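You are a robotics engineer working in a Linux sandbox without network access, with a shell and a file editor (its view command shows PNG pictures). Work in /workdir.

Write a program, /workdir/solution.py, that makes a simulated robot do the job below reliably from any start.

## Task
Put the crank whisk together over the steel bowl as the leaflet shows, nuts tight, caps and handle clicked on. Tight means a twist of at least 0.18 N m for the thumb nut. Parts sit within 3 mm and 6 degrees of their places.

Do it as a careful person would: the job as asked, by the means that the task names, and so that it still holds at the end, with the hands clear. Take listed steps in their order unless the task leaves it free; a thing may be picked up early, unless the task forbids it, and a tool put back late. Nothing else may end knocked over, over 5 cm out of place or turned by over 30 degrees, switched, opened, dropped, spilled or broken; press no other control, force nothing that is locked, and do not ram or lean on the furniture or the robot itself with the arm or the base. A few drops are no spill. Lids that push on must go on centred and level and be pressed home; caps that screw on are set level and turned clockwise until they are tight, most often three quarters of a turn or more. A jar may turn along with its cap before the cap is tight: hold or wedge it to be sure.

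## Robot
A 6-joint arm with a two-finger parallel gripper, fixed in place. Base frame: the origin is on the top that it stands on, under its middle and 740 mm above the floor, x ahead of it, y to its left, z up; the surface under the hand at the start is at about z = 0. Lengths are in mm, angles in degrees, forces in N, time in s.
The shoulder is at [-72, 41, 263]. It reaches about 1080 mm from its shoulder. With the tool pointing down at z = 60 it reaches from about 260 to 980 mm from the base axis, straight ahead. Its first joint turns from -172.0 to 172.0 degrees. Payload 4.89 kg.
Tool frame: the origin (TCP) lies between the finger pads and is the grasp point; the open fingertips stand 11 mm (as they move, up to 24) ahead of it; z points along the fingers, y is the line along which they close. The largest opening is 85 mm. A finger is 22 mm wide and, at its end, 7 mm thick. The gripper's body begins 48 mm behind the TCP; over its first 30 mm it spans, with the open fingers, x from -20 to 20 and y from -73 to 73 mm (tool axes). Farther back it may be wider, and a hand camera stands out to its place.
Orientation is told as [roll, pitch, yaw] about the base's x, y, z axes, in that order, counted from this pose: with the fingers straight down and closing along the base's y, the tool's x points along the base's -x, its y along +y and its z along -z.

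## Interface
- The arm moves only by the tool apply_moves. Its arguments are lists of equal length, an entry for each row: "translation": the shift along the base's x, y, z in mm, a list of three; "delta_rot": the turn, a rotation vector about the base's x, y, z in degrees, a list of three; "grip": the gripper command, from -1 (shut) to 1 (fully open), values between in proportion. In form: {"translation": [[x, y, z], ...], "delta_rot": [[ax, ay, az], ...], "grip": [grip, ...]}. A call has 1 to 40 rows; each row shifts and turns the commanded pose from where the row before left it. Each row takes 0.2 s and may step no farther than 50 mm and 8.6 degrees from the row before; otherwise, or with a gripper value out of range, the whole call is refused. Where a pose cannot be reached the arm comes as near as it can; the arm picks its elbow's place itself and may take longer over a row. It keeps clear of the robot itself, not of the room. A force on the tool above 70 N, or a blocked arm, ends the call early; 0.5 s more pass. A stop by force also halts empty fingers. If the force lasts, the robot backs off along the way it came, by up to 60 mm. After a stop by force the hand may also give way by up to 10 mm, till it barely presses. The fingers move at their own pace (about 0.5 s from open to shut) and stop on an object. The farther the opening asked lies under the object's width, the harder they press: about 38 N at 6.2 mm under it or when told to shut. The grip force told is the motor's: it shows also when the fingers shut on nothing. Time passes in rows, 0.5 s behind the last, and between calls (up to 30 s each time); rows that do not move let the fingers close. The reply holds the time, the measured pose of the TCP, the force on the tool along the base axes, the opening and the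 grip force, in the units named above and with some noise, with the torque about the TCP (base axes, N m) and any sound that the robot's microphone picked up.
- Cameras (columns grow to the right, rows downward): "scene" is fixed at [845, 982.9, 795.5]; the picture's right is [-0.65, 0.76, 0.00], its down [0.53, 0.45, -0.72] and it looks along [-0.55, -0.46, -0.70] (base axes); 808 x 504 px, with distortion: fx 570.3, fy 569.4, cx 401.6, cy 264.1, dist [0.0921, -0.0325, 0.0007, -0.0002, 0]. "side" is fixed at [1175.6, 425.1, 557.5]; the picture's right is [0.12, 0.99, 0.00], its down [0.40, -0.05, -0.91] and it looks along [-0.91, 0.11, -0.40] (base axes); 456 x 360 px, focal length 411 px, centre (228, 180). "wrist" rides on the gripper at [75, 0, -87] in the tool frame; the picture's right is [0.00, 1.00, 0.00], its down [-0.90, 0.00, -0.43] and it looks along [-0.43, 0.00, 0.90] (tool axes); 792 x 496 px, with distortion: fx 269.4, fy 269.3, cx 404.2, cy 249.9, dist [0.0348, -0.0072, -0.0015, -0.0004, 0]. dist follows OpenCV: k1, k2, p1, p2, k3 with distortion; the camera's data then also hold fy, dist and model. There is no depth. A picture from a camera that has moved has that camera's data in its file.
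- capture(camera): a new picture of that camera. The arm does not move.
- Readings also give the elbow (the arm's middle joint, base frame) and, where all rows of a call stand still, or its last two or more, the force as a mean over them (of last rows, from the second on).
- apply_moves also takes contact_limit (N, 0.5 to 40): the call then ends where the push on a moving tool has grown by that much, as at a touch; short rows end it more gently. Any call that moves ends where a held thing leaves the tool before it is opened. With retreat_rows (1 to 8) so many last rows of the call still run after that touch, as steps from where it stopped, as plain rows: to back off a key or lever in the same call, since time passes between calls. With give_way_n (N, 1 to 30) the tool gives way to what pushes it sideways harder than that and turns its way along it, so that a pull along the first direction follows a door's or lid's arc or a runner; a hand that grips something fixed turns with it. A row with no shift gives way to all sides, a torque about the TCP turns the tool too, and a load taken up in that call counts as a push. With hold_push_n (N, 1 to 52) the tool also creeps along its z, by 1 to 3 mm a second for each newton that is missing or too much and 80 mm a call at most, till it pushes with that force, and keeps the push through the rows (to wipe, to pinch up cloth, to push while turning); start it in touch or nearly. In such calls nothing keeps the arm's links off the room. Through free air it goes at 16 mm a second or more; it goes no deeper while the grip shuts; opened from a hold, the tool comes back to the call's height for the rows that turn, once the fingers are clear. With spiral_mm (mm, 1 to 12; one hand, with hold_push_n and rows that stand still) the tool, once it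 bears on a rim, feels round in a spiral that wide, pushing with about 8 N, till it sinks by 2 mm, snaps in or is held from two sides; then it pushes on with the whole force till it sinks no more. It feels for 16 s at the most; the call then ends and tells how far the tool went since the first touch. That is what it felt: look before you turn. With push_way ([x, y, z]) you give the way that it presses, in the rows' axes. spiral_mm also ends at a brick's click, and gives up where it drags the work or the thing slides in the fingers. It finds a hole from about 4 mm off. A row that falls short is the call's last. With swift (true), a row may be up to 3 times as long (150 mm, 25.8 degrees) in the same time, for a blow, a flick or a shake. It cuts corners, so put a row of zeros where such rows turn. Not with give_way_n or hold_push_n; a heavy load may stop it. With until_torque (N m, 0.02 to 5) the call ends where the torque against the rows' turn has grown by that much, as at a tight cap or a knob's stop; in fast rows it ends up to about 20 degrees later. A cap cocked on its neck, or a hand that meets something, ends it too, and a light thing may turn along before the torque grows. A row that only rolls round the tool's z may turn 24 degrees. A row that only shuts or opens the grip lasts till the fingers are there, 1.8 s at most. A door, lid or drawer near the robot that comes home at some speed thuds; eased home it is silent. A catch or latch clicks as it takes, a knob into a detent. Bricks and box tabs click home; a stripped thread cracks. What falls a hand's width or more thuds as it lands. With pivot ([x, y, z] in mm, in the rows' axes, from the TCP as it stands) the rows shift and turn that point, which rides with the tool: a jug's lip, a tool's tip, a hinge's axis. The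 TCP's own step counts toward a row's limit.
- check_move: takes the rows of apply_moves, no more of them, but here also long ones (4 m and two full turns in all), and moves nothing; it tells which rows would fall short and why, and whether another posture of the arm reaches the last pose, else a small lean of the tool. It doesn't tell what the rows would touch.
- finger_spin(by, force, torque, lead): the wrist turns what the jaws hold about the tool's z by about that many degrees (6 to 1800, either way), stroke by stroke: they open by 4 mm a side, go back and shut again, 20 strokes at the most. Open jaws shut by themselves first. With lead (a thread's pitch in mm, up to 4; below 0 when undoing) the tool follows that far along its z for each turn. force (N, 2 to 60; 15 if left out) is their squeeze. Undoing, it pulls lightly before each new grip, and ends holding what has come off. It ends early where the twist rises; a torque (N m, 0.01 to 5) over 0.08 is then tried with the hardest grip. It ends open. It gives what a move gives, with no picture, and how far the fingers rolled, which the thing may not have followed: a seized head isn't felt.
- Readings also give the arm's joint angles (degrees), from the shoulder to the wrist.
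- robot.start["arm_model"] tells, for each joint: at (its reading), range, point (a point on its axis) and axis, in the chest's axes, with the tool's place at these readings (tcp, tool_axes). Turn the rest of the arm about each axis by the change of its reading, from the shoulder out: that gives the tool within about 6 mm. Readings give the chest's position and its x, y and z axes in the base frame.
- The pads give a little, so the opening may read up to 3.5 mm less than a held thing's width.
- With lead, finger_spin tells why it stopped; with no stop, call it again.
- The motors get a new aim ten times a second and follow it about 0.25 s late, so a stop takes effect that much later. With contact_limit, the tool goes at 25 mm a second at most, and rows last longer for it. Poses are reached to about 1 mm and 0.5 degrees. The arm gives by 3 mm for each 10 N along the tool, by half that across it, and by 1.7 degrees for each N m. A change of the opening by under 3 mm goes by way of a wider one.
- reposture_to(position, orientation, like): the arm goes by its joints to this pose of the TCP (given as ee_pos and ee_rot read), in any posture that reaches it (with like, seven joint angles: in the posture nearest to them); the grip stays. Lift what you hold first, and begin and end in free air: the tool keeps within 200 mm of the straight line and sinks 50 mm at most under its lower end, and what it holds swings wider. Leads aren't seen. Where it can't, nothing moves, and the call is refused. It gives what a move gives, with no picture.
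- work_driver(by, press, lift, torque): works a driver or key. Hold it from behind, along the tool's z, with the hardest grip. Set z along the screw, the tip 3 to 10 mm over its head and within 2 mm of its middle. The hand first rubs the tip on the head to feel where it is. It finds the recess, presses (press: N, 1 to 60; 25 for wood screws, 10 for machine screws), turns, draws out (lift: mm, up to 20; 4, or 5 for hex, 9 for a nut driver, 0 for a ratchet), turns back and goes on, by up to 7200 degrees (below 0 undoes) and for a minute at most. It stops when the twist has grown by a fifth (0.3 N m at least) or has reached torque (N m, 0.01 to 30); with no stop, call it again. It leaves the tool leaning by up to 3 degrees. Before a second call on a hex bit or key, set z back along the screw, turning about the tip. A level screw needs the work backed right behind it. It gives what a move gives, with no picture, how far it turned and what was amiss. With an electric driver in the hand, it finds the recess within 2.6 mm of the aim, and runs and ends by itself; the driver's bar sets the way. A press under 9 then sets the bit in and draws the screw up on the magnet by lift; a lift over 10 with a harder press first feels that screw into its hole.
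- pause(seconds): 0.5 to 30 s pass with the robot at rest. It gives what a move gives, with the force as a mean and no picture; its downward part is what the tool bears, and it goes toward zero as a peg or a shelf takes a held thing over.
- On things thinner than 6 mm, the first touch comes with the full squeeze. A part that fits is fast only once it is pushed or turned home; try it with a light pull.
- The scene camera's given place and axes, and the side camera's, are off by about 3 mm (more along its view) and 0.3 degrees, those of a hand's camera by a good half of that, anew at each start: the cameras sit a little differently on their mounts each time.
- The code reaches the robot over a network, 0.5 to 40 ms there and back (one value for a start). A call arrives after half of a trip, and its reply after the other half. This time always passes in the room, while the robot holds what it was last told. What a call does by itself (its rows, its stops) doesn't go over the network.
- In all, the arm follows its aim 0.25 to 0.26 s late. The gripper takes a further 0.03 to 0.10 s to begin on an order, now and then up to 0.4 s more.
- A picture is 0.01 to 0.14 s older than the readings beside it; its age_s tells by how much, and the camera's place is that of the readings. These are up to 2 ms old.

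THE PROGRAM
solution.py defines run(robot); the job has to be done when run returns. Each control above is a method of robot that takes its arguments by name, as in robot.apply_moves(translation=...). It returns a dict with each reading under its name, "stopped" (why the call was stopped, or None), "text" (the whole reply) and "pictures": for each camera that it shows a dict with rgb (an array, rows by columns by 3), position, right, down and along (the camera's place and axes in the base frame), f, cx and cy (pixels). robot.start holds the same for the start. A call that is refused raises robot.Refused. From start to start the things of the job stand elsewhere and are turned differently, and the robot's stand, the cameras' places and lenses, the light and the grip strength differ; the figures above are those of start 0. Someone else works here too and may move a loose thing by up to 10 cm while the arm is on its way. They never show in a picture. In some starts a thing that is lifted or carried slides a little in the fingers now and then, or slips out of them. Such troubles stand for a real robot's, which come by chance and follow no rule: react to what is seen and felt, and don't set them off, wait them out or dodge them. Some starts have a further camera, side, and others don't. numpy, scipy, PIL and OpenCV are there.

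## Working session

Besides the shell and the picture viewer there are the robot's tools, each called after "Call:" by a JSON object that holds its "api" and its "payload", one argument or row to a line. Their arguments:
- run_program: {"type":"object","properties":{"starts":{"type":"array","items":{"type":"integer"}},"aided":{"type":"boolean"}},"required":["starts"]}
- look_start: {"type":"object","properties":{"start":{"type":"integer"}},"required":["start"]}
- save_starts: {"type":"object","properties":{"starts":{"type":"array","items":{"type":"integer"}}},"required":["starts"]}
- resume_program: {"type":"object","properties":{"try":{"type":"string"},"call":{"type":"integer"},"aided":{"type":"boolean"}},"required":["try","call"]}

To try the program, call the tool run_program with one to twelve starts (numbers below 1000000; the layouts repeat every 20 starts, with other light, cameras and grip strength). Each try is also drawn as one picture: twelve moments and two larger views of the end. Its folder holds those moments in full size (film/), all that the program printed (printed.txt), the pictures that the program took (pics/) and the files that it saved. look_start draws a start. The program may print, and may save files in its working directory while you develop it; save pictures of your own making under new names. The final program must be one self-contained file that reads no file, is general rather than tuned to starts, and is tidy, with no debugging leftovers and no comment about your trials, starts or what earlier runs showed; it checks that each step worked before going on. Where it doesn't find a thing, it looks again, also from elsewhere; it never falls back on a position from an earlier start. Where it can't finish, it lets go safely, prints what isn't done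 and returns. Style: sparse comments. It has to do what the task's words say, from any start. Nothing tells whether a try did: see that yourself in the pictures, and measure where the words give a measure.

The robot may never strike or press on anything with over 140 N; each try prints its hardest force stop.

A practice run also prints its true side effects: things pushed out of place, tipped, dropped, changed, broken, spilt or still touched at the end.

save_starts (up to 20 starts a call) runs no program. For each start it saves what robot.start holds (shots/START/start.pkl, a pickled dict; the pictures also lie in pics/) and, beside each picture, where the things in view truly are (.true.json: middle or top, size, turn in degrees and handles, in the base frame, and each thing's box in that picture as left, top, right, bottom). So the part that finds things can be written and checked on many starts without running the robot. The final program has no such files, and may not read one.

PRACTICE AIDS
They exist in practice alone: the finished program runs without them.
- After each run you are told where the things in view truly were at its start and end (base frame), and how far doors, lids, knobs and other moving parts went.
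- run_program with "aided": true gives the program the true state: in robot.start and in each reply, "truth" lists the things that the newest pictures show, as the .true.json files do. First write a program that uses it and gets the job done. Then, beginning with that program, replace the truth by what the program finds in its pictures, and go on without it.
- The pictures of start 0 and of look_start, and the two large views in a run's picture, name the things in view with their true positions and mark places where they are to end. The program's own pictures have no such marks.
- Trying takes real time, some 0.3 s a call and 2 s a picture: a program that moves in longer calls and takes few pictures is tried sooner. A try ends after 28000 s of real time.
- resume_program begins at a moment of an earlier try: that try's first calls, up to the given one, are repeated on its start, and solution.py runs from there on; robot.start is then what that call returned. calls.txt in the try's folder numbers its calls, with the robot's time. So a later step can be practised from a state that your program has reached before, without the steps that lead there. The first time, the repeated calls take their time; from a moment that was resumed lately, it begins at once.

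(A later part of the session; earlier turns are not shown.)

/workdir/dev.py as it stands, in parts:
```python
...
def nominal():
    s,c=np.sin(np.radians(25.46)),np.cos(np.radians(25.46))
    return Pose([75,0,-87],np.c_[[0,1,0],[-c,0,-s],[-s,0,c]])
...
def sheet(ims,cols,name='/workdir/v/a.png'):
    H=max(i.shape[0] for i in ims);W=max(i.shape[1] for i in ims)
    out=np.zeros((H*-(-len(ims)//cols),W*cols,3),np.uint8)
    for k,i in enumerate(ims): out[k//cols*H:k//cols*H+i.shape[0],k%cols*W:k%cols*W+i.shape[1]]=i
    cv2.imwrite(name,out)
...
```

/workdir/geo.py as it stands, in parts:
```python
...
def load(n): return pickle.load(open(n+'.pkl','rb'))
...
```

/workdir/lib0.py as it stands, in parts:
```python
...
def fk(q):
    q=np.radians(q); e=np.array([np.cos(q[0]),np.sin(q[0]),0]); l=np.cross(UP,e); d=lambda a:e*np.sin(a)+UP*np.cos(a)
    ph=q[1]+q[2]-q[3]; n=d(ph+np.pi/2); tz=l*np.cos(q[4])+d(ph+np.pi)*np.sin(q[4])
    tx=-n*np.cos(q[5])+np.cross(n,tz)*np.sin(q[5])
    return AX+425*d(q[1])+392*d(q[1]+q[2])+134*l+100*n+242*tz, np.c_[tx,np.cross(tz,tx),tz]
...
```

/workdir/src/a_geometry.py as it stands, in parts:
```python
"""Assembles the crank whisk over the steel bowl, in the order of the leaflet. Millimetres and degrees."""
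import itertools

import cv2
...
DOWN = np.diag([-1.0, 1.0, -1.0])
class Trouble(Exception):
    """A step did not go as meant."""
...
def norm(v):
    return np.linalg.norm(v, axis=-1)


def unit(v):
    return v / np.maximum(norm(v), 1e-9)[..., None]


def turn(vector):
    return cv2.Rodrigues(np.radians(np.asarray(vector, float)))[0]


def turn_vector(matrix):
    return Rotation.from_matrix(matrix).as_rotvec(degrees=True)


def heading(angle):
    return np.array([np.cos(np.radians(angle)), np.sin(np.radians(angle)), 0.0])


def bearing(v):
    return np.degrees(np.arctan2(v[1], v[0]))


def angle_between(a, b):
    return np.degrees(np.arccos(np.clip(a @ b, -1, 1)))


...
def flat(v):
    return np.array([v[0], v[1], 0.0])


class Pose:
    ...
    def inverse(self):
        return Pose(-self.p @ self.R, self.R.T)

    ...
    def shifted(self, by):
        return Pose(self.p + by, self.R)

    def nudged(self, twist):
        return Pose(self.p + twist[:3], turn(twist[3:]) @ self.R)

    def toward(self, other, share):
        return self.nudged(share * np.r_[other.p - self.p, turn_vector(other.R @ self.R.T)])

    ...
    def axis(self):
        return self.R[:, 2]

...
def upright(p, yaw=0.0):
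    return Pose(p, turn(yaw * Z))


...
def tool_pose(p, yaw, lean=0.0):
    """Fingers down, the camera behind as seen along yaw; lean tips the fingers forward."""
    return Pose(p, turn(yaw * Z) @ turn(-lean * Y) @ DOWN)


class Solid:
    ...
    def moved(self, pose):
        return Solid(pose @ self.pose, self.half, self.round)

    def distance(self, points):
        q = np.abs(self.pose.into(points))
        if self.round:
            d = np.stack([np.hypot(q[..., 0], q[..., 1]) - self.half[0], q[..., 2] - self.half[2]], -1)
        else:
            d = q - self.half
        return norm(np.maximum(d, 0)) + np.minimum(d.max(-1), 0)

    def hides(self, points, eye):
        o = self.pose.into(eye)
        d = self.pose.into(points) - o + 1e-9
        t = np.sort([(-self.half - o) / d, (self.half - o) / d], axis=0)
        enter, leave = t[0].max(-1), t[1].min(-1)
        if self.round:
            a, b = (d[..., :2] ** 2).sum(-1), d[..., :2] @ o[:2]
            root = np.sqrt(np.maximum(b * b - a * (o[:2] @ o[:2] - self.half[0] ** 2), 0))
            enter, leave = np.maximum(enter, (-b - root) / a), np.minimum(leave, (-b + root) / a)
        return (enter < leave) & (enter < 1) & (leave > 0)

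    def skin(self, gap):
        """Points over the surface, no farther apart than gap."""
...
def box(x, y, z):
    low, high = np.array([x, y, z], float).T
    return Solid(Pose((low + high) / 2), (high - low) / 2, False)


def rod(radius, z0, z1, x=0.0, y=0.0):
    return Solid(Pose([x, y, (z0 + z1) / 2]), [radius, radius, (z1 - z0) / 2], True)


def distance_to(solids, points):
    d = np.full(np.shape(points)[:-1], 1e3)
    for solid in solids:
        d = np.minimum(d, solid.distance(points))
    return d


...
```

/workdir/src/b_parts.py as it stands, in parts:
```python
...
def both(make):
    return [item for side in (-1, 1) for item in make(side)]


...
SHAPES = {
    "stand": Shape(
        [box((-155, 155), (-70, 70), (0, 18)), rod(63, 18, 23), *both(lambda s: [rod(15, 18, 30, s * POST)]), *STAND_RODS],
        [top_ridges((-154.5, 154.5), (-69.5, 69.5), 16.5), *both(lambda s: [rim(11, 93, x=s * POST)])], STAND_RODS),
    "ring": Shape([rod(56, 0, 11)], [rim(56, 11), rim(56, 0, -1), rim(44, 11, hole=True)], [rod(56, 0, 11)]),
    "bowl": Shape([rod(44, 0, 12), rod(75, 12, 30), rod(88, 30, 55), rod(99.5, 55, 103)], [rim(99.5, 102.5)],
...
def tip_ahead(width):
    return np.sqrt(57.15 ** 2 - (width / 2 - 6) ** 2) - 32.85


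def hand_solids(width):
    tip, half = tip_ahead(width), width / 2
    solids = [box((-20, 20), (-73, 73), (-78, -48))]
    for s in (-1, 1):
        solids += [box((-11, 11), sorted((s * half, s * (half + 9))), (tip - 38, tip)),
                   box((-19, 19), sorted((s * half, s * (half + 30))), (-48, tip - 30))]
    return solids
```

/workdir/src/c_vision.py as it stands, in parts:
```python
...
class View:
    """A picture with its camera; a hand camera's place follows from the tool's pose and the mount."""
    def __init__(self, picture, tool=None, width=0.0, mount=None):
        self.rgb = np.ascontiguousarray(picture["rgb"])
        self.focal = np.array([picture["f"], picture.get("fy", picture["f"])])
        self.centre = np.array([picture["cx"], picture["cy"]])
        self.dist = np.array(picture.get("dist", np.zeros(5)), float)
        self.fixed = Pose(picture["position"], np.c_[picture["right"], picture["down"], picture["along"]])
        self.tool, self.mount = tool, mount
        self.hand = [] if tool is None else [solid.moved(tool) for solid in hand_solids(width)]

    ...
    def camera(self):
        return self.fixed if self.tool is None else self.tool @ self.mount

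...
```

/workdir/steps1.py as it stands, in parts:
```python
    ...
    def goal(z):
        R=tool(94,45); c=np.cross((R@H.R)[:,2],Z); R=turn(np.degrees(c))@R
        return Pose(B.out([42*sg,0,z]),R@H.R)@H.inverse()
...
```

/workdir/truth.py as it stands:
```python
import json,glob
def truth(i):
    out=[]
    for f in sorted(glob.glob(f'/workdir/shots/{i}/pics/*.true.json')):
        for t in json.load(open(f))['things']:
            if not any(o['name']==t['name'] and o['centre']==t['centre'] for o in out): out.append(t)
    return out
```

```bash
cd /workdir; ls runs/002_start1 | head -30; cat > t3.py <<'E'
from dev import *
import geo
for n in ('150_260',):
    p=geo.load('runs/002_start1/leaf_'+n); print(p['position'])
    v=View(p); 
    up=np.array([0,np.sin(np.radians(30)),np.cos(np.radians(30))])
    cv2.imwrite('v/a.png',cv2.resize(p['rgb'][::-1,::-1,::-1][150:,130:660],None,fx=2.8,fy=2.8,interpolation=cv2.INTER_CUBIC))
E
python3 t3.py
```

```text
calls.txt
film
film.png
leaf_150_160.pkl
leaf_150_260.pkl
leaf_150_360.pkl
leaf_150_60.pkl
leaf_230_160.pkl
leaf_230_260.pkl
leaf_230_360.pkl
leaf_230_60.pkl
leaf_90_160.pkl
leaf_90_260.pkl
leaf_90_360.pkl
leaf_90_60.pkl
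pics
printed.txt
solution.py
[464.3 476.  213.8]
```

View /workdir/v/a.png

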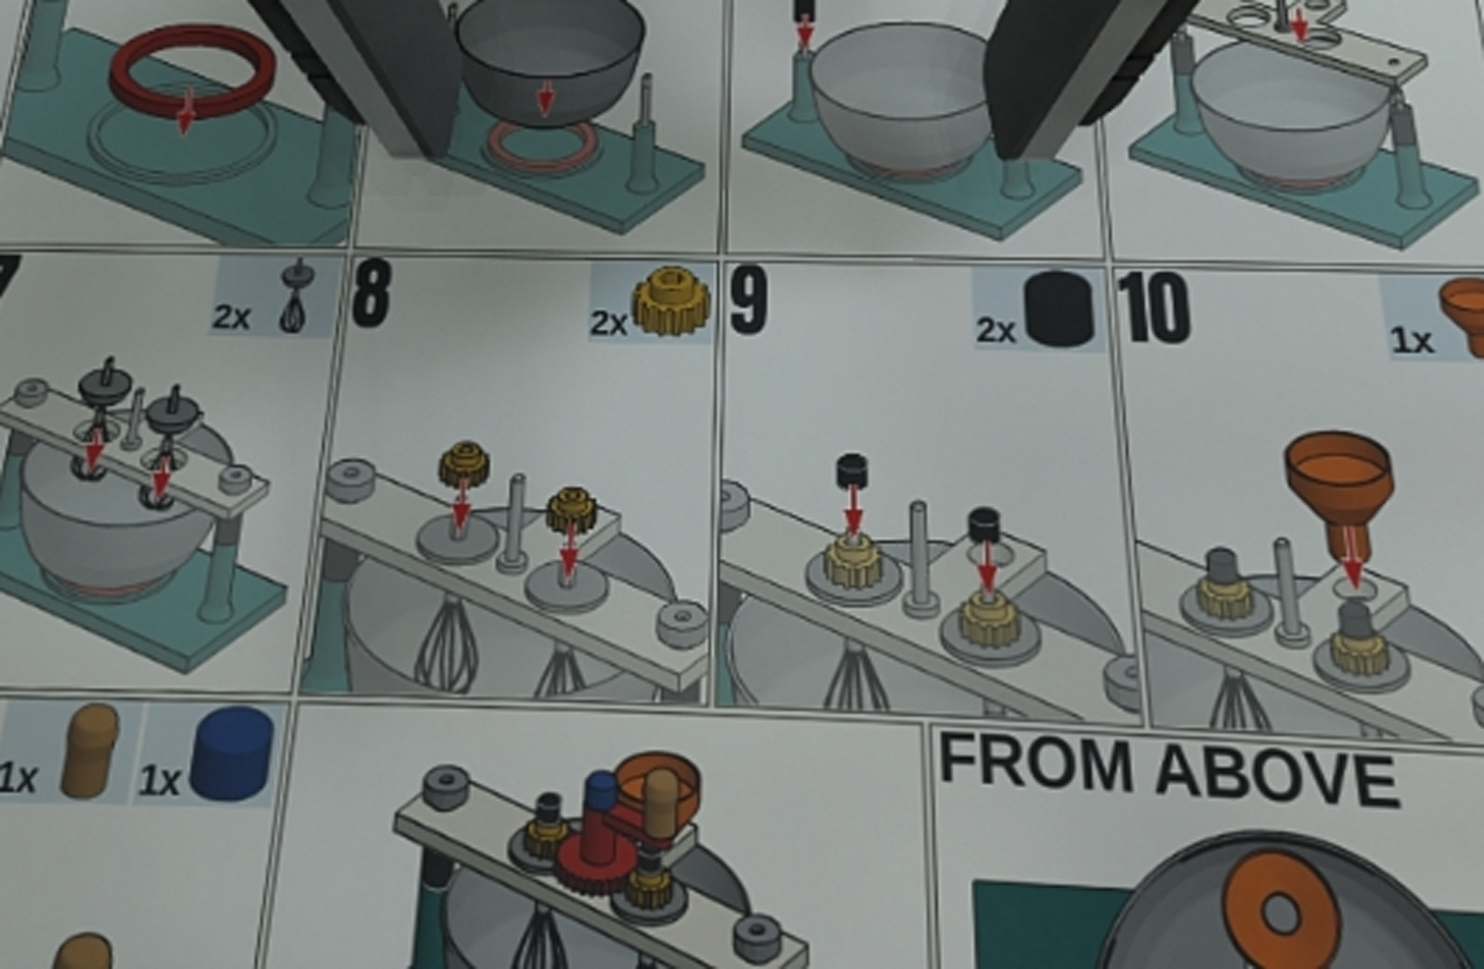

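```bash
cd /workdir; cat > t3.py <<'E'
from dev import *
from truth import truth
J=np.array([60,0,0])
ims=[]
for i in range(20):
    s=pickle.load(open(f'shots/{i}/start.pkl','rb')); p=s['pictures']['scene']; v=View(p); c=v.camera.p-v.camera.axis*v.camera.p[2]/v.camera.axis[2]
    T=truth(i); g=lambda k:[np.array(t['centre']) for t in T if k in t['name']]
    pol=lambda q:f'({norm((q-J)[:2]):4.0f},{bearing(q-J):5.0f})'
    st=[t for t in T if 'stand' in t['name']][0]; S=upright(st['centre'],st['yaw'])
    allp=np.array([t['centre'] for t in T])
    print(i,'look',pol(c),'stand',pol(g('stand')[0]),'studs',pol(S.out([128,0,0])),pol(S.out([-128,0,0])),'funnel',pol(g('funnel')[0]),'bowl',pol(g('steel')[0]),'ring',pol(g('ring')[0]),'far',norm((allp-c)[:,:2]).max().round(),'tcp',pol(np.array(s['ee_pos'])),s['ee_pos'][2],s['ee_rot'],s['joint angles'][-1],list(s['pictures']).__len__())
    ims.append(cv2.resize(v.rgb[...,::-1],(400,250),interpolation=cv2.INTER_AREA))
sheet(ims,4)
E
python3 t3.py
```

```text
0 look ( 482,   70) stand ( 406,   81) studs ( 460,   97) ( 387,   63) funnel ( 894,   79) bowl ( 480,  129) ring ( 247,  120) far 514.0 tcp ( 620,   85) 269.7 [0.0, 0.0, 0.0] 72.9 3
1 look ( 475,   38) stand ( 433,   42) studs ( 539,   34) ( 341,   55) funnel ( 856,   32) bowl ( 492,   97) ring ( 267,   75) far 481.0 tcp ( 391,  -14) 325.7 [0.0, 0.0, -0.1] -33.8 3
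2 look ( 507,  -19) stand ( 337,  -17) studs ( 391,    2) ( 328,  -39) funnel ( 839,  -16) bowl ( 439,   43) ring ( 183,   33) far 490.0 tcp ( 413,  -31) 302.1 [0.0, 0.0, 0.0] -50.2 3
3 look ( 451,  -13) stand ( 418,  -11) studs ( 529,  -19) ( 320,    2) funnel ( 809,  -18) bowl ( 474,   53) ring ( 252,   26) far 502.0 tcp ( 386,   14) 275.1 [0.0, 0.0, 0.0] -5.8 3
4 look ( 436,  -17) stand ( 414,   -8) studs ( 518,  -17) ( 328,    7) funnel ( 844,  -17) bowl ( 460,   53) ring ( 240,   24) far 519.0 tcp ( 394,  -32) 363.4 [0.0, 0.0, 0.0] -51.6 3
5 look ( 493,  -19) stand ( 403,  -28) studs ( 394,  -10) ( 450,  -44) funnel ( 856,  -21) bowl ( 439,   47) ring ( 152,  -13) far 510.0 tcp ( 565,  -49) 293.2 [0.0, 0.0, 0.0] -62.9 3
6 look ( 517,  -38) stand ( 428,  -20) studs ( 550,  -24) ( 310,  -12) funnel ( 863,  -19) bowl ( 351,   32) ring ( 150,  -15) far 513.0 tcp ( 541,  -80) 348.7 [0.0, 0.0, 0.0] -94.4 3
7 look ( 626,  -21) stand ( 439,  -19) studs ( 556,  -25) ( 329,   -9) funnel ( 854,  -21) bowl ( 337,   36) ring ( 162,   -7) far 521.0 tcp ( 572,  -13) 267.7 [0.0, 0.0, 0.0] -27.0 3
8 look ( 503,   26) stand ( 457,   37) studs ( 562,   29) ( 367,   50) funnel ( 885,   31) bowl ( 545,   90) ring ( 308,   75) far 556.0 tcp ( 578,   33) 344.0 [0.0, 0.0, -0.1] 20.1 3
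9 look ( 505,   18) stand ( 291,    9) studs ( 337,   31) ( 298,  -16) funnel ( 829,   21) bowl ( 320,   81) ring ( 160,   36) far 461.0 tcp ( 560,  -17) 271.1 [0.0, 0.0, 0.0] -30.9 3
10 look ( 393,   20) stand ( 326,   22) studs ( 448,   16) ( 214,   35) funnel ( 787,   23) bowl ( 287,  108) ring ( 299,  -12) far 478.0 tcp ( 475,  -45) 278.8 [0.0, 0.0, 0.0] -61.3 3
11 look ( 439,  -58) stand ( 417,  -56) studs ( 528,  -64) ( 320,  -43) funnel ( 830,  -60) bowl ( 391,    4) ring ( 199,  -19) far 506.0 tcp ( 482,  -49) 356.2 [0.0, 0.0, 0.1] -65.5 3
12 look ( 471,   34) stand ( 287,   29) studs ( 237,    2) ( 376,   45) funnel ( 861,   28) bowl ( 416,   88) ring ( 212,   73) far 499.0 tcp ( 384,  -15) 313.1 [0.0, 0.0, -0.1] -35.1 3
13 look ( 531,   69) stand ( 610,   79) studs ( 634,   67) ( 612,   91) funnel ( 422,   16) bowl ( 920,   65) ring ( 779,   86) far 487.0 tcp ( 459,   88) 336.3 [0.0, 0.0, 0.0] 71.4 3
14 look ( 451,   24) stand ( 400,   18) studs ( 523,   14) ( 281,   26) funnel ( 832,   21) bowl ( 273,   89) ring ( 231,  -15) far 506.0 tcp ( 485,   59) 314.3 [0.0, 0.0, 0.0] 42.7 3
15 look ( 462,  -75) stand ( 334,  -76) studs ( 357,  -97) ( 358,  -55) funnel ( 853,  -64) bowl ( 418,   -2) ring ( 169,  -27) far 526.0 tcp ( 560,  -96) 329.6 [0.0, 0.0, 0.0] -109.6 3
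16 look ( 427,   81) stand ( 409,   98) studs ( 498,   86) ( 345,  115) funnel ( 813,   83) bowl ( 592,  146) ring ( 299,  142) far 565.0 tcp ( 567,   78) 366.8 [0.0, 0.0, 0.0] 63.8 3
17 look ( 554,   30) stand ( 436,   33) studs ( 549,   26) ( 334,   44) funnel ( 866,   28) bowl ( 397,   86) ring ( 214,   63) far 467.0 tcp ( 426,   -2) 369.0 [0.0, 0.0, 0.0] -20.6 3
18 look ( 501,   34) stand ( 400,    9) studs ( 474,   22) ( 356,  -10) funnel ( 896,   28) bowl ( 500,   89) ring ( 272,   68) far 486.0 tcp ( 504,  -20) 313.8 [0.0, 0.0, 0.0] -35.5 3
19 look ( 530,   25) stand ( 377,   13) studs ( 505,   14) ( 250,   11) funnel ( 899,   30) bowl ( 438,   78) ring ( 229,   62) far 463.0 tcp ( 462,   61) 272.8 [0.0, 0.0, -0.1] 44.3 3
```

View /workdir/v/a.png

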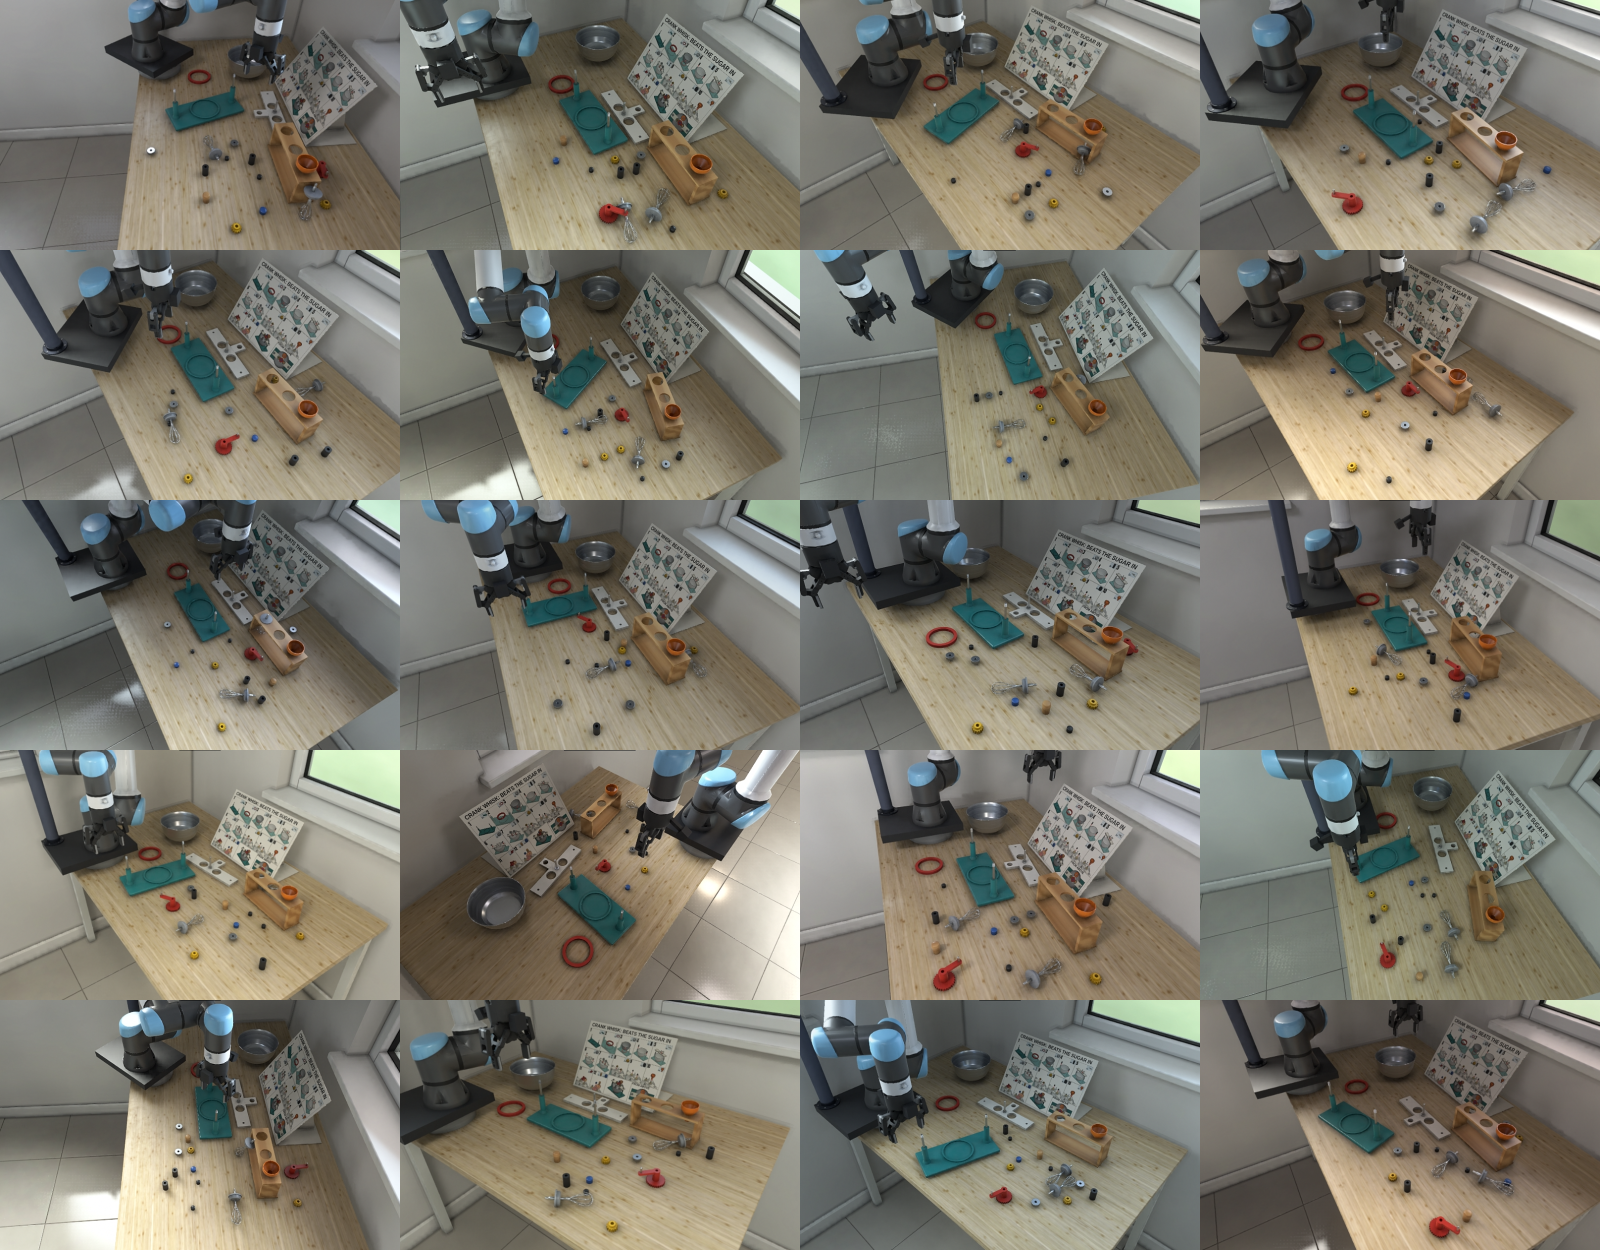

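```bash
cd /workdir; cat > t3.py <<'E'
from dev import *
import lib0
for i in range(20):
    s=pickle.load(open(f'shots/{i}/start.pkl','rb')); q=np.delete(s['joint angles'],2); p,R=lib0.fk(q)
    T=Pose(s['ee_pos'],Rotation.from_euler('xyz',s['ee_rot'],degrees=True).as_matrix()@DOWN); w=s['pictures']['wrist']; m=T.inverse()@View(w).camera
    print(i,p-T.p,m.p,turn_vector(m.R@nominal().R.T),round(w['f']),w['rgb'].shape,np.array(w['dist'][:2]))
print(s.keys()); print(s['text'][:600])
E
python3 t3.py; grep -h -A3 -i "would fall" runs/00[5-8]*/printed.txt | cut -c1-400 | head -12
```

```text
0 [-0.51 -0.24  0.15] [ 76.4  -0.3 -86.8] [-0.07 -0.   -0.02] 269 (496, 792, 3) [ 0.03 -0.01]
1 [-0.28  0.12  0.21] [ 76.1    0.17 -87.1 ] [ 0.03 -0.08  0.05] 269 (496, 792, 3) [ 0.03 -0.01]
2 [-0.33 -0.03  0.14] [ 74.1   0.4 -86.9] [-0.13 -0.01 -0.01] 269 (496, 792, 3) [ 0.03 -0.01]
3 [ 0.11  0.21 -0.06] [ 75.7  -0.1 -86.8] [-0.   -0.04  0.01] 269 (496, 792, 3) [ 0.03 -0.01]
4 [-0.11  0.23 -0.18] [ 74.5  -0.9 -86.8] [ 0.06  0.01 -0.09] 269 (496, 792, 3) [ 0.03 -0.01]
5 [ 0.53 -0.72  0.77] [ 76.   0. -87.] [ 0.02 -0.05  0.08] 269 (496, 792, 3) [ 0.03 -0.01]
6 [ 0.62 -0.99  0.06] [ 75.7   0.7 -86.9] [-0.1   0.05 -0.02] 269 (496, 792, 3) [ 0.03 -0.01]
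7 [-0.29 -0.02 -0.43] [ 75.   -1.  -86.9] [ 0.03 -0.03 -0.12] 269 (496, 792, 3) [ 0.03 -0.01]
8 [ 0.71  0.25 -0.58] [ 74.5   -0.63 -87.1 ] [ 0.   -0.01  0.05] 269 (496, 792, 3) [ 0.03 -0.01]
9 [ 0.88 -0.76 -0.54] [ 75.3  -0.2 -86.3] [-0.04 -0.   -0.03] 269 (496, 792, 3) [ 0.03 -0.01]
10 [ 0.41  0.52 -0.32] [ 74.2   0.9 -87. ] [ 0.02 -0.02 -0.01] 269 (496, 792, 3) [ 0.03 -0.01]
11 [-0.53 -0.16 -0.15] [ 75.1   -0.97 -86.7 ] [ 0.04 -0.01 -0.03] 269 (496, 792, 3) [ 0.03 -0.01]
12 [-0.1   0.16  0.02] [ 76.     0.57 -86.7 ] [0.08 0.08 0.01] 269 (496, 792, 3) [ 0.03 -0.01]
13 [-0.23  0.44  0.03] [ 75.8  -0.6 -86.7] [ 0.06 -0.01  0.03] 269 (496, 792, 3) [ 0.03 -0.01]
14 [-0.27  0.22  0.19] [ 75.9  -0.9 -87.1] [-0.   -0.06  0.04] 269 (496, 792, 3) [ 0.03 -0.01]
15 [-0.15 -0.13  0.26] [ 75.5  -0.7 -86.8] [-0.06 -0.02 -0.01] 269 (496, 792, 3) [ 0.03 -0.01]
16 [ 0.5   0.06 -0.04] [ 74.5   0.7 -86.6] [-0.01 -0.01  0.03] 269 (496, 792, 3) [ 0.03 -0.01]
17 [ 1.34 -0.47  0.05] [ 74.8  -1.1 -87.4] [-0.    0.03 -0.02] 269 (496, 792, 3) [ 0.03 -0.01]
18 [ 1.35 -0.69  0.33] [ 74.3  -0.4 -87.2] [0.04 0.03 0.03] 269 (496, 792, 3) [ 0.03 -0.01]
19 [-0.09 -0.03  0.02] [ 74.6   -0.73 -87.  ] [0.03 0.06 0.03] 269 (496, 792, 3) [ 0.03 -0.01]
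dict_keys(['stopped', 'text', 'time_s', 'ee_pos', 'ee_rot', 'force', 'ft_torque', 'grip_width', 'gripper_force', 'joint angles', 'elbow', 'chest position', 'chest axes', 'pictures', 'arm_model'])
time_s: 0.0
ee_pos: [283.6, 404.3, 272.8]
ee_rot: [0.0, 0.0, -0.1]
force: [0.5, 0.3, 0.2]
ft_torque: [-0.01, -0.02, 0.02]
grip_width: 85.3
gripper_force: 0.1
joint angles: [44.2, -1.3, 0.0, 117.5, 116.2, 90.0, 44.3]
elbow: [48.3, -3.5, 686.9]
chest position: [-0.0, 0.1, 263.0]
chest axes: [[1.0, -0.0004, 0.0], [0.0004, 1.0, 0.0], [0.0, 0.0, 1.0]]
[132, 208, 29] would fall short: row 1, 2 (row 1: the arm would meet the robot's body; short by 52.0 mm and 0.0 degrees; another posture of the arm reaches the last pose)
['stopped', 'text', 'would fall short', 'truth', 'pictures']
[3.8, 391, 103] would fall short: row 1, 2 (row 1: the arm would meet the robot's body; short by 216.0 mm and 0.0 degrees; another posture of the arm reaches the last pose)
[145, 305, 29] would fall short: row 1, 2 (row 1: the arm would meet the robot's body; short by 86.0 mm and 32.0 degrees; another posture of the arm reaches the last pose)
[145, 305, 29] would fall short: row 1, 2 (row 1: the arm would meet the robot's body; short by 87.0 mm and 2.0 degrees; another posture of the arm reaches the last pose)
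[145, 305, 29] would fall short: row 1, 2 (row 1: the arm would meet the robot's body; short by 82.0 mm and 19.0 degrees; another posture of the arm reaches the last pose)
[145, 305, 29] would fall short: row 1, 2 (row 1: the arm would meet the robot's body; short by 85.0 mm and 40.0 degrees; another posture of the arm reaches the last pose)
[145, 305, 29] would fall short: row 1, 2 (row 1: the arm would meet the robot's body; short by 86.0 mm and 61.0 degrees; another posture of the arm reaches the last pose)
[900, 500, 29] would fall short: row 1, 2 (row 1: joint 3 at its end (1 is at the shoulder); short by 84.0 mm and 0.0 degrees; no clear posture reaches the last pose from here)
[950, 550, 29] would fall short: row 1, 2 (row 1: joint 3 at its end (1 is at the shoulder); short by 152.0 mm and 1.0 degrees; no clear posture reaches the last pose from here)
[385, 240, 250] would fall short: row 2 (row 2: joint 6 at its end (1 is at the shoulder); short by 1.0 mm and 12.0 degrees; another posture of the arm reaches the last pose)
time_s: 4.5
```

```bash
cd /workdir; python3 - <<'E'
s=open('src/b_parts.py').read()
a=s.index('def hand_solids')
s=s[:a]+'''def finger_solids(width):
    tip, half = tip_ahead(width), width / 2
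    return both(lambda s: [box((-11, 11), sorted((s * half, s * (half + 8))), (tip - 9, tip)),
                           box((-11, 11), sorted((s * half, s * (half + 13))), (tip - 38, tip - 9))])


def knuckle_solids(width):
    tip, half = tip_ahead(width), width / 2
    return [box((-20, 20), (-63 - 0.14 * width, 63 + 0.14 * width), (-95, -52)),
            *both(lambda s: [box((-14, 14), sorted((s * half, s * (half + 23))), (tip - 46, tip - 35)),
                             box((-19.5, 19.5), sorted((s * 0.5 * half, s * (0.75 * half + 43))), (-52, tip - 44))])]


HOUSING = [rod(39, -150, -88), box((-56, 70), (-17, 17), (-124, -90)), box((66, 100), (-17, 17), (-119, -84))]


@functools.lru_cache(maxsize=None)
def hand_skin(width):
    """Points on the fingers, and on the rest of the hand."""
    return (np.vstack([solid.skin(6) for solid in finger_solids(width)]),
            np.vstack([solid.skin(13) for solid in knuckle_solids(width) + HOUSING]))
'''
open('src/b_parts.py','w').write(s)
s=open('src/a_geometry.py').read()
s=s.replace("import itertools\n","import functools\nimport itertools\n")
s=s.replace('''def distance_to(solids, points):
    d = np.full(np.shape(points)[:-1], 1e3)
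    for solid in solids:
        d = np.minimum(d, solid.distance(points))
    return d
''','''class Obstacles:
    def __init__(self, solids):
        self.centres = np.array([solid.pose.p for solid in solids]).reshape(-1, 1, 3)
        self.axes = np.array([solid.pose.R for solid in solids]).reshape(-1, 3, 3)
        self.halves = np.array([solid.half for solid in solids]).reshape(-1, 1, 3)
        self.round = np.array([solid.round for solid in solids], bool)

    def distances(self, points, which=slice(None)):
        q, round_ = np.abs((points - self.centres[which]) @ self.axes[which]), self.round[which]
        q[round_, :, 0] = np.hypot(q[round_, :, 0], q[round_, :, 1])
        q[round_, :, 1] = -1e3
        q -= self.halves[which]
        return norm(np.maximum(q, 0)) + np.minimum(q.max(-1), 0)

    def gap(self, points, radii=0.0, far=40.0):
        """The least distance of these balls from the solids, up to far."""
        middle = (points.min(0) + points.max(0)) / 2
        near = self.distances(middle[None])[:, 0] < (norm(points - middle) + radii).max() + far
        return (self.distances(points, near) - radii).min(initial=far)
''')
a=s.index("    def distance(self, points):"); b=s.index("    def hides(")
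s=s[:a]+s[b:]
open('src/a_geometry.py','w').write(s)
s=open('src/c_vision.py').read()
s=s.replace("[solid.moved(tool) for solid in hand_solids(width)]","[solid.moved(tool) for solid in finger_solids(width) + knuckle_solids(width)]")
open('src/c_vision.py','w').write(s)
E
cat > src/e_arm.py <<'E'


# ---------------------------------------------------------------- the arm

SHOULDER = np.array([60.0, 0.0, 263.0])
UPPER_ARM, FOREARM, WRIST_ASIDE, WRIST_AHEAD, HAND_LENGTH = 425.0, 392.0, 134.0, 100.0, 242.0
JOINT_RANGE = np.array([[-168, 168], [-90, 110], [12, 161], [-60, 268], [18, 162], [-171, 171]])
MOUNT_PLATE = box((-115, 160), (-215, 135), (0, 100))
BASE_COLUMN = rod(78, 100, 335, SHOULDER[0])
POLE = rod(35, 100, 1200, -85, -170)


def posture(tool):
    """The joint angles for a pose of the tool, elbow up, or None if it is out of range."""
    wrist = tool.p - HAND_LENGTH * tool.axis - SHOULDER
    if np.hypot(*wrist[:2]) < WRIST_ASIDE + 15:
        return None
    swing = bearing(wrist) - np.degrees(np.arcsin(WRIST_ASIDE / np.hypot(*wrist[:2])))
    out, left = heading(swing), heading(swing + 90)
    ahead = unit(np.cross(tool.axis, left))
    x, z = (wrist - WRIST_AHEAD * ahead) @ np.c_[out, Z]
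    bend = np.arccos(np.clip((x * x + z * z - UPPER_ARM ** 2 - FOREARM ** 2) / (2 * UPPER_ARM * FOREARM), -1, 1))
    lift = np.arctan2(x, z) - np.arctan2(FOREARM * np.sin(bend), UPPER_ARM + FOREARM * np.cos(bend))
    q = np.degrees([np.radians(swing), lift, bend, lift + bend - np.arctan2(-ahead[2], ahead @ out), np.arccos(tool.axis @ left),
                    np.arctan2(tool.R[:, 0] @ np.cross(ahead, tool.axis), -tool.R[:, 0] @ ahead)])
    return q if ((q >= JOINT_RANGE[:, 0]) & (q <= JOINT_RANGE[:, 1])).all() else None


def skeleton(q):
    """The tool's pose at these joint angles, and balls (x, y, z, radius) along the upper arm, forearm and wrist."""
    out, left = heading(q[0]), heading(q[0] + 90)
    pitch = q[1] + q[2] - q[3]
    upper, fore, ahead, down = (out * np.sin(a) + Z * np.cos(a) for a in np.radians([q[1], q[1] + q[2], pitch + 90, pitch + 180]))
    elbow = SHOULDER + UPPER_ARM * upper
    end = elbow + FOREARM * fore
    wrist = end + WRIST_ASIDE * left + WRIST_AHEAD * ahead
    axis = left * np.cos(np.radians(q[4])) + down * np.sin(np.radians(q[4]))
    x = turn(-q[5] * axis) @ -ahead

    def balls(a, b, count, radius):
        return np.c_[np.linspace(a, b, count), np.full(count, radius)]

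    return (Pose(wrist + HAND_LENGTH * axis, np.c_[x, np.cross(axis, x), axis]),
            balls(SHOULDER + 138 * left, elbow + 138 * left, 9, 58), balls(elbow + 7 * left, end + 7 * left, 10, 50),
            np.vstack([balls(end - 10 * left, end + WRIST_ASIDE * left, 4, 50), balls(wrist - 115 * ahead, wrist, 4, 48),
                       balls(wrist - 20 * axis, wrist + 90 * axis, 4, 46)]))


def joint_path(*postures):
    path = []
    for a, b in zip(postures, postures[1:]):
        count = int(np.abs((b - a) * [2, 2, 1.5, 1, 1, 0.7]).max() / 7) + 1
        path += list(np.linspace(a, b, count + 1)[1:])
    return path


def line(a, b, gap=15.0):
    count = int(max(norm(b.p - a.p) / gap, norm(turn_vector(b.R @ a.R.T)) / 8)) + 1
    return [a.toward(b, (i + 1) / count) for i in range(count)]


class Arm:
    """Turns poses into rows and keeps track of the commanded pose."""

    def __init__(self, robot):
        self.robot, self.reply = robot, robot.start
        self.aim, self.opening, self.heard = self.tool, self.width, ""

    @property
    def tool(self):
        return Pose(self.reply["ee_pos"], Rotation.from_euler("xyz", self.reply["ee_rot"], degrees=True).as_matrix() @ DOWN)

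    @property
    def width(self):
        return float(np.clip(self.reply["grip_width"], 0, 85))

    def rows(self, poses):
        """The rows through these poses, rounded as the robot takes them, and where they end."""
        shifts, turns, at = [], [], self.aim
        for pose in poses:
            shifts.append((pose.p - at.p).round(1))
            turns.append(turn_vector(pose.R @ at.R.T).round(2))
            at = at.nudged(np.r_[shifts[-1], turns[-1]])
        grip = float(np.clip(self.opening / 42.5 - 1, -1, 1))
        return dict(translation=np.array(shifts).tolist(), delta_rot=np.array(turns).tolist(), grip=[grip] * len(poses)), at

    def take(self, reply, aim=None):
        self.reply = reply
        self.heard += reply["text"]
        self.aim = self.tool if aim is None or reply["stopped"] or norm(aim.p - self.tool.p) > 12 else aim
        return reply

    def send(self, poses, **options):
        rows, end = self.rows(poses)
        return self.take(self.robot.apply_moves(**rows, **options), None if "hold_push_n" in options else end)

    def reaches(self, poses):
        picks = np.unique(np.linspace(0, len(poses) - 1, 40).round().astype(int))
        try:
            return not self.robot.check_move(**self.rows([poses[i] for i in picks])[0]).get("would fall short")
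        except self.robot.Refused:
            return True

    def follow(self, poses, step=36.0, **options):
        """Goes through the poses, easing in and out, at step mm a row."""
        poses = [self.aim, *poses]
        marks = np.cumsum([0] + [max(norm(b.p - a.p) / step, norm(turn_vector(b.R @ a.R.T)) / 8, 1e-6)
                                 for a, b in zip(poses, poses[1:])])
        count = int(np.ceil(marks[-1])) + (2 if step > 6 else 0)
        pace = np.minimum(np.minimum(np.arange(count) + 0.5, count - np.arange(count) - 0.5) / 2, 1) if step > 6 else np.ones(count)
        places = np.minimum(np.interp(np.cumsum(pace) / pace.sum() * marks[-1], marks, np.arange(len(poses))), len(poses) - 1.000001)
        rows = [poses[int(place)].toward(poses[int(place) + 1], place % 1) for place in places]
        for first in range(0, count, 40):
            batch = rows[first:first + 40]
            stopped = self.send(batch, **options)["stopped"]
            if stopped or norm(self.tool.p - batch[-1].p) > 12 or angle_between(self.tool.axis, batch[-1].axis) > 3:
                raise Trouble(f"the arm stopped on its way ({stopped or 'it fell short'})")

    def settle(self, goal, within=0.5):
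        """Corrects the pose till the measured one is over the goal."""
        for attempt in range(12):
            error = self.tool.p - goal.p
            if norm(error[:2]) < within and abs(error[2]) < 2 * within + 0.3:
                return
            self.aim = self.aim.shifted(0.35 * (self.tool.p - self.aim.p))
            self.follow([goal.shifted(0.2 * heading(137 * attempt))], step=2)

    def grip(self, opening):
        self.opening = opening
        return self.send([self.aim])

    def press(self, force, rows=5, **options):
        return self.send([self.aim] * rows, hold_push_n=force, push_way=[0, 0, -1], **options)
E
cat > src/f_room.py <<'E'


# ---------------------------------------------------------------- keeping clear

class Clearance:
    """Tells how far the arm, the hand and its load stay from the table, the robot and the given solids."""
    BODY, POST = Obstacles([BASE_COLUMN, POLE]), Obstacles([POLE])

    def __init__(self, solids, width, load=None):
        self.obstacles = Obstacles([MOUNT_PLATE, *solids])
        self.fingers, self.hand = hand_skin(round(width))
        self.load = load

    def of_hand(self, tool):
        fingers, hand = tool.out(self.fingers), tool.out(self.hand)
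        if fingers[:, 2].min() < 0.7:
            return -1.0
        gap = min(self.obstacles.gap(fingers) - 1, self.obstacles.gap(hand) - 4, hand[:, 2].min() - 4)
        if self.load is not None:
            load = tool.out(self.load)
            gap = min(gap, self.obstacles.gap(load) - 2, load[:, 2].min() - 2)
        return gap

    def of_arm(self, q):
        tool, upper, fore, wrist = skeleton(q)
        balls = np.vstack([upper[2:], fore, wrist])
        hand = np.vstack([tool.out(self.hand[::5]), *([] if self.load is None else [tool.out(self.load[::5])])])
        outer = np.vstack([np.c_[hand, np.zeros(len(hand))], wrist])
        inner = np.vstack([upper, fore[:5]])
        own = (norm(outer[:, None, :3] - inner[:, :3]) - outer[:, None, 3] - inner[:, 3]).min()
        return min(self.obstacles.gap(balls[:, :3], balls[:, 3] + 8), (balls[:, 2] - balls[:, 3]).min() - 8, own,
                   self.BODY.gap(outer[:, :3], outer[:, 3]), self.POST.gap(balls[3:, :3], balls[3:, 3]))

    def along(self, poses):
        """The least gap on a short way; below zero where it is blocked or out of reach."""
        gap, last = 40.0, None
        for tool in poses:
            q = posture(tool)
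            if q is None or (last is not None and np.abs(q - last).max() > 45):
                return -99.0
            gap, last = min(gap, self.of_hand(tool), self.of_arm(q)), q
            if gap < 0:
                break
        return gap

    def route(self, start, goal):
        """Poses from start to goal: by the joints, over raised places where that keeps clearer."""
        first, last = posture(start), posture(goal)
        if first is None or last is None:
            return None
        best, best_cost = None, np.inf
        for height in (None, 170, 250, 330, 420):
            stops = [first, last] if height is None else [first, *self.raised(start, height), *self.raised(goal, height)[::-1], last]
            path = joint_path(*stops)
            cost, poses = float(len(path)), []
            for q in path:
                if cost >= best_cost:
                    break
                poses.append(skeleton(q)[0])
                gap = min(self.of_hand(poses[-1]), self.of_arm(q))
                cost += np.inf if gap < 0 else 1.5 * max(0.0, 28 - gap) + 0.1 * max(0.0, 130 - poses[-1].p[2])
            if cost < best_cost:
                best, best_cost = poses, cost
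        return best

    @staticmethod
    def raised(tool, height):
        """Postures that take the tool up to height and into easy reach."""
        offset = flat(tool.p - SHOULDER)
        easy = flat(SHOULDER) + unit(offset) * np.clip(norm(offset), 420, 780) + max(height, tool.p[2]) * Z
        stops = [posture(tool.shifted(min(max(height - tool.p[2], 0), 70) * Z)), posture(Pose(easy, tool.R))]
        return [q for q in stops if q is not None]
E
cat > survey0.py <<'E'
import sys; sys.path.insert(0,'/workdir')
from dev import *
def snap(robot,arm,name):
    r=robot.capture(camera='wrist'); p=r['pictures']['wrist']
    pickle.dump(dict(p,ee_pos=arm.reply['ee_pos'],ee_rot=arm.reply['ee_rot'],truth=r.get('truth'),grip=arm.width),open(name+'.pkl','wb'))
def run(robot):
    arm=Arm(robot); cam=View(robot.start['pictures']['scene']).camera
    c=cam.p-cam.axis*cam.p[2]/cam.axis[2]; off=flat(c-SHOULDER); b=bearing(off); c=flat(SHOULDER)+unit(off)*np.clip(norm(off),480,620)
    arm.opening=85; arm.follow([arm.aim.shifted((420-arm.aim.p[2])*Z)])
    cl=Clearance([],85)
    for k,y in enumerate((-135,-45,45,135)):
        g=tool_pose(c+420*Z,b+y,5); path=cl.route(arm.aim,g); print(k,len(path),arm.reaches(path)); arm.follow(path); snap(robot,arm,f'a{k}')
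E
cat > solution.py <<'E'
import sys; sys.path.insert(0,'/workdir')
from survey0 import run
E
cat > t3.py <<'E'
from dev import *
import time
t=tool_pose([500,200,100],40,20); q=posture(t); s=skeleton(q)[0]; print(q,s.p,turn_vector(s.R@t.R.T))
sol=[x.moved(upright([400,300,0],20)) for k in SHAPES for x in SHAPES[k].solids]; cl=Clearance(sol,50); print(len(sol),len(cl.fingers),len(cl.hand))
t0=time.time(); r=cl.route(tool_pose([600,0,120],0),tool_pose([200,500,120],100)); print(time.time()-t0,len(r),np.array([p.p for p in r[::4]]))
E
python3 t3.py
```

```text
[  1.93  19.29 139.03 174.31  77.83 -36.35] [500. 200. 100.] [ 19.05  15.98 -68.31]
42 276 744
0.17024803161621094 32 [[601.28  -0.33 142.98]
 [600.    -0.   250.  ]
 [581.38 125.33 250.07]
 [534.29 242.01 250.1 ]
 [461.7  343.72 250.11]
 [367.99 425.05 250.09]
 [258.62 481.79 250.04]
 [200.   500.   190.  ]]
```

```bash
cd /workdir; sed -i 's/x = turn(-q\[5\] \* axis) @ -ahead/x = turn(q[5] * axis) @ -ahead/' src/e_arm.py; python3 t3.py | head -1
```

```text
[  1.93  19.29 139.03 174.31  77.83 -36.35] [500. 200. 100.] [-0.  0. -0.]
```

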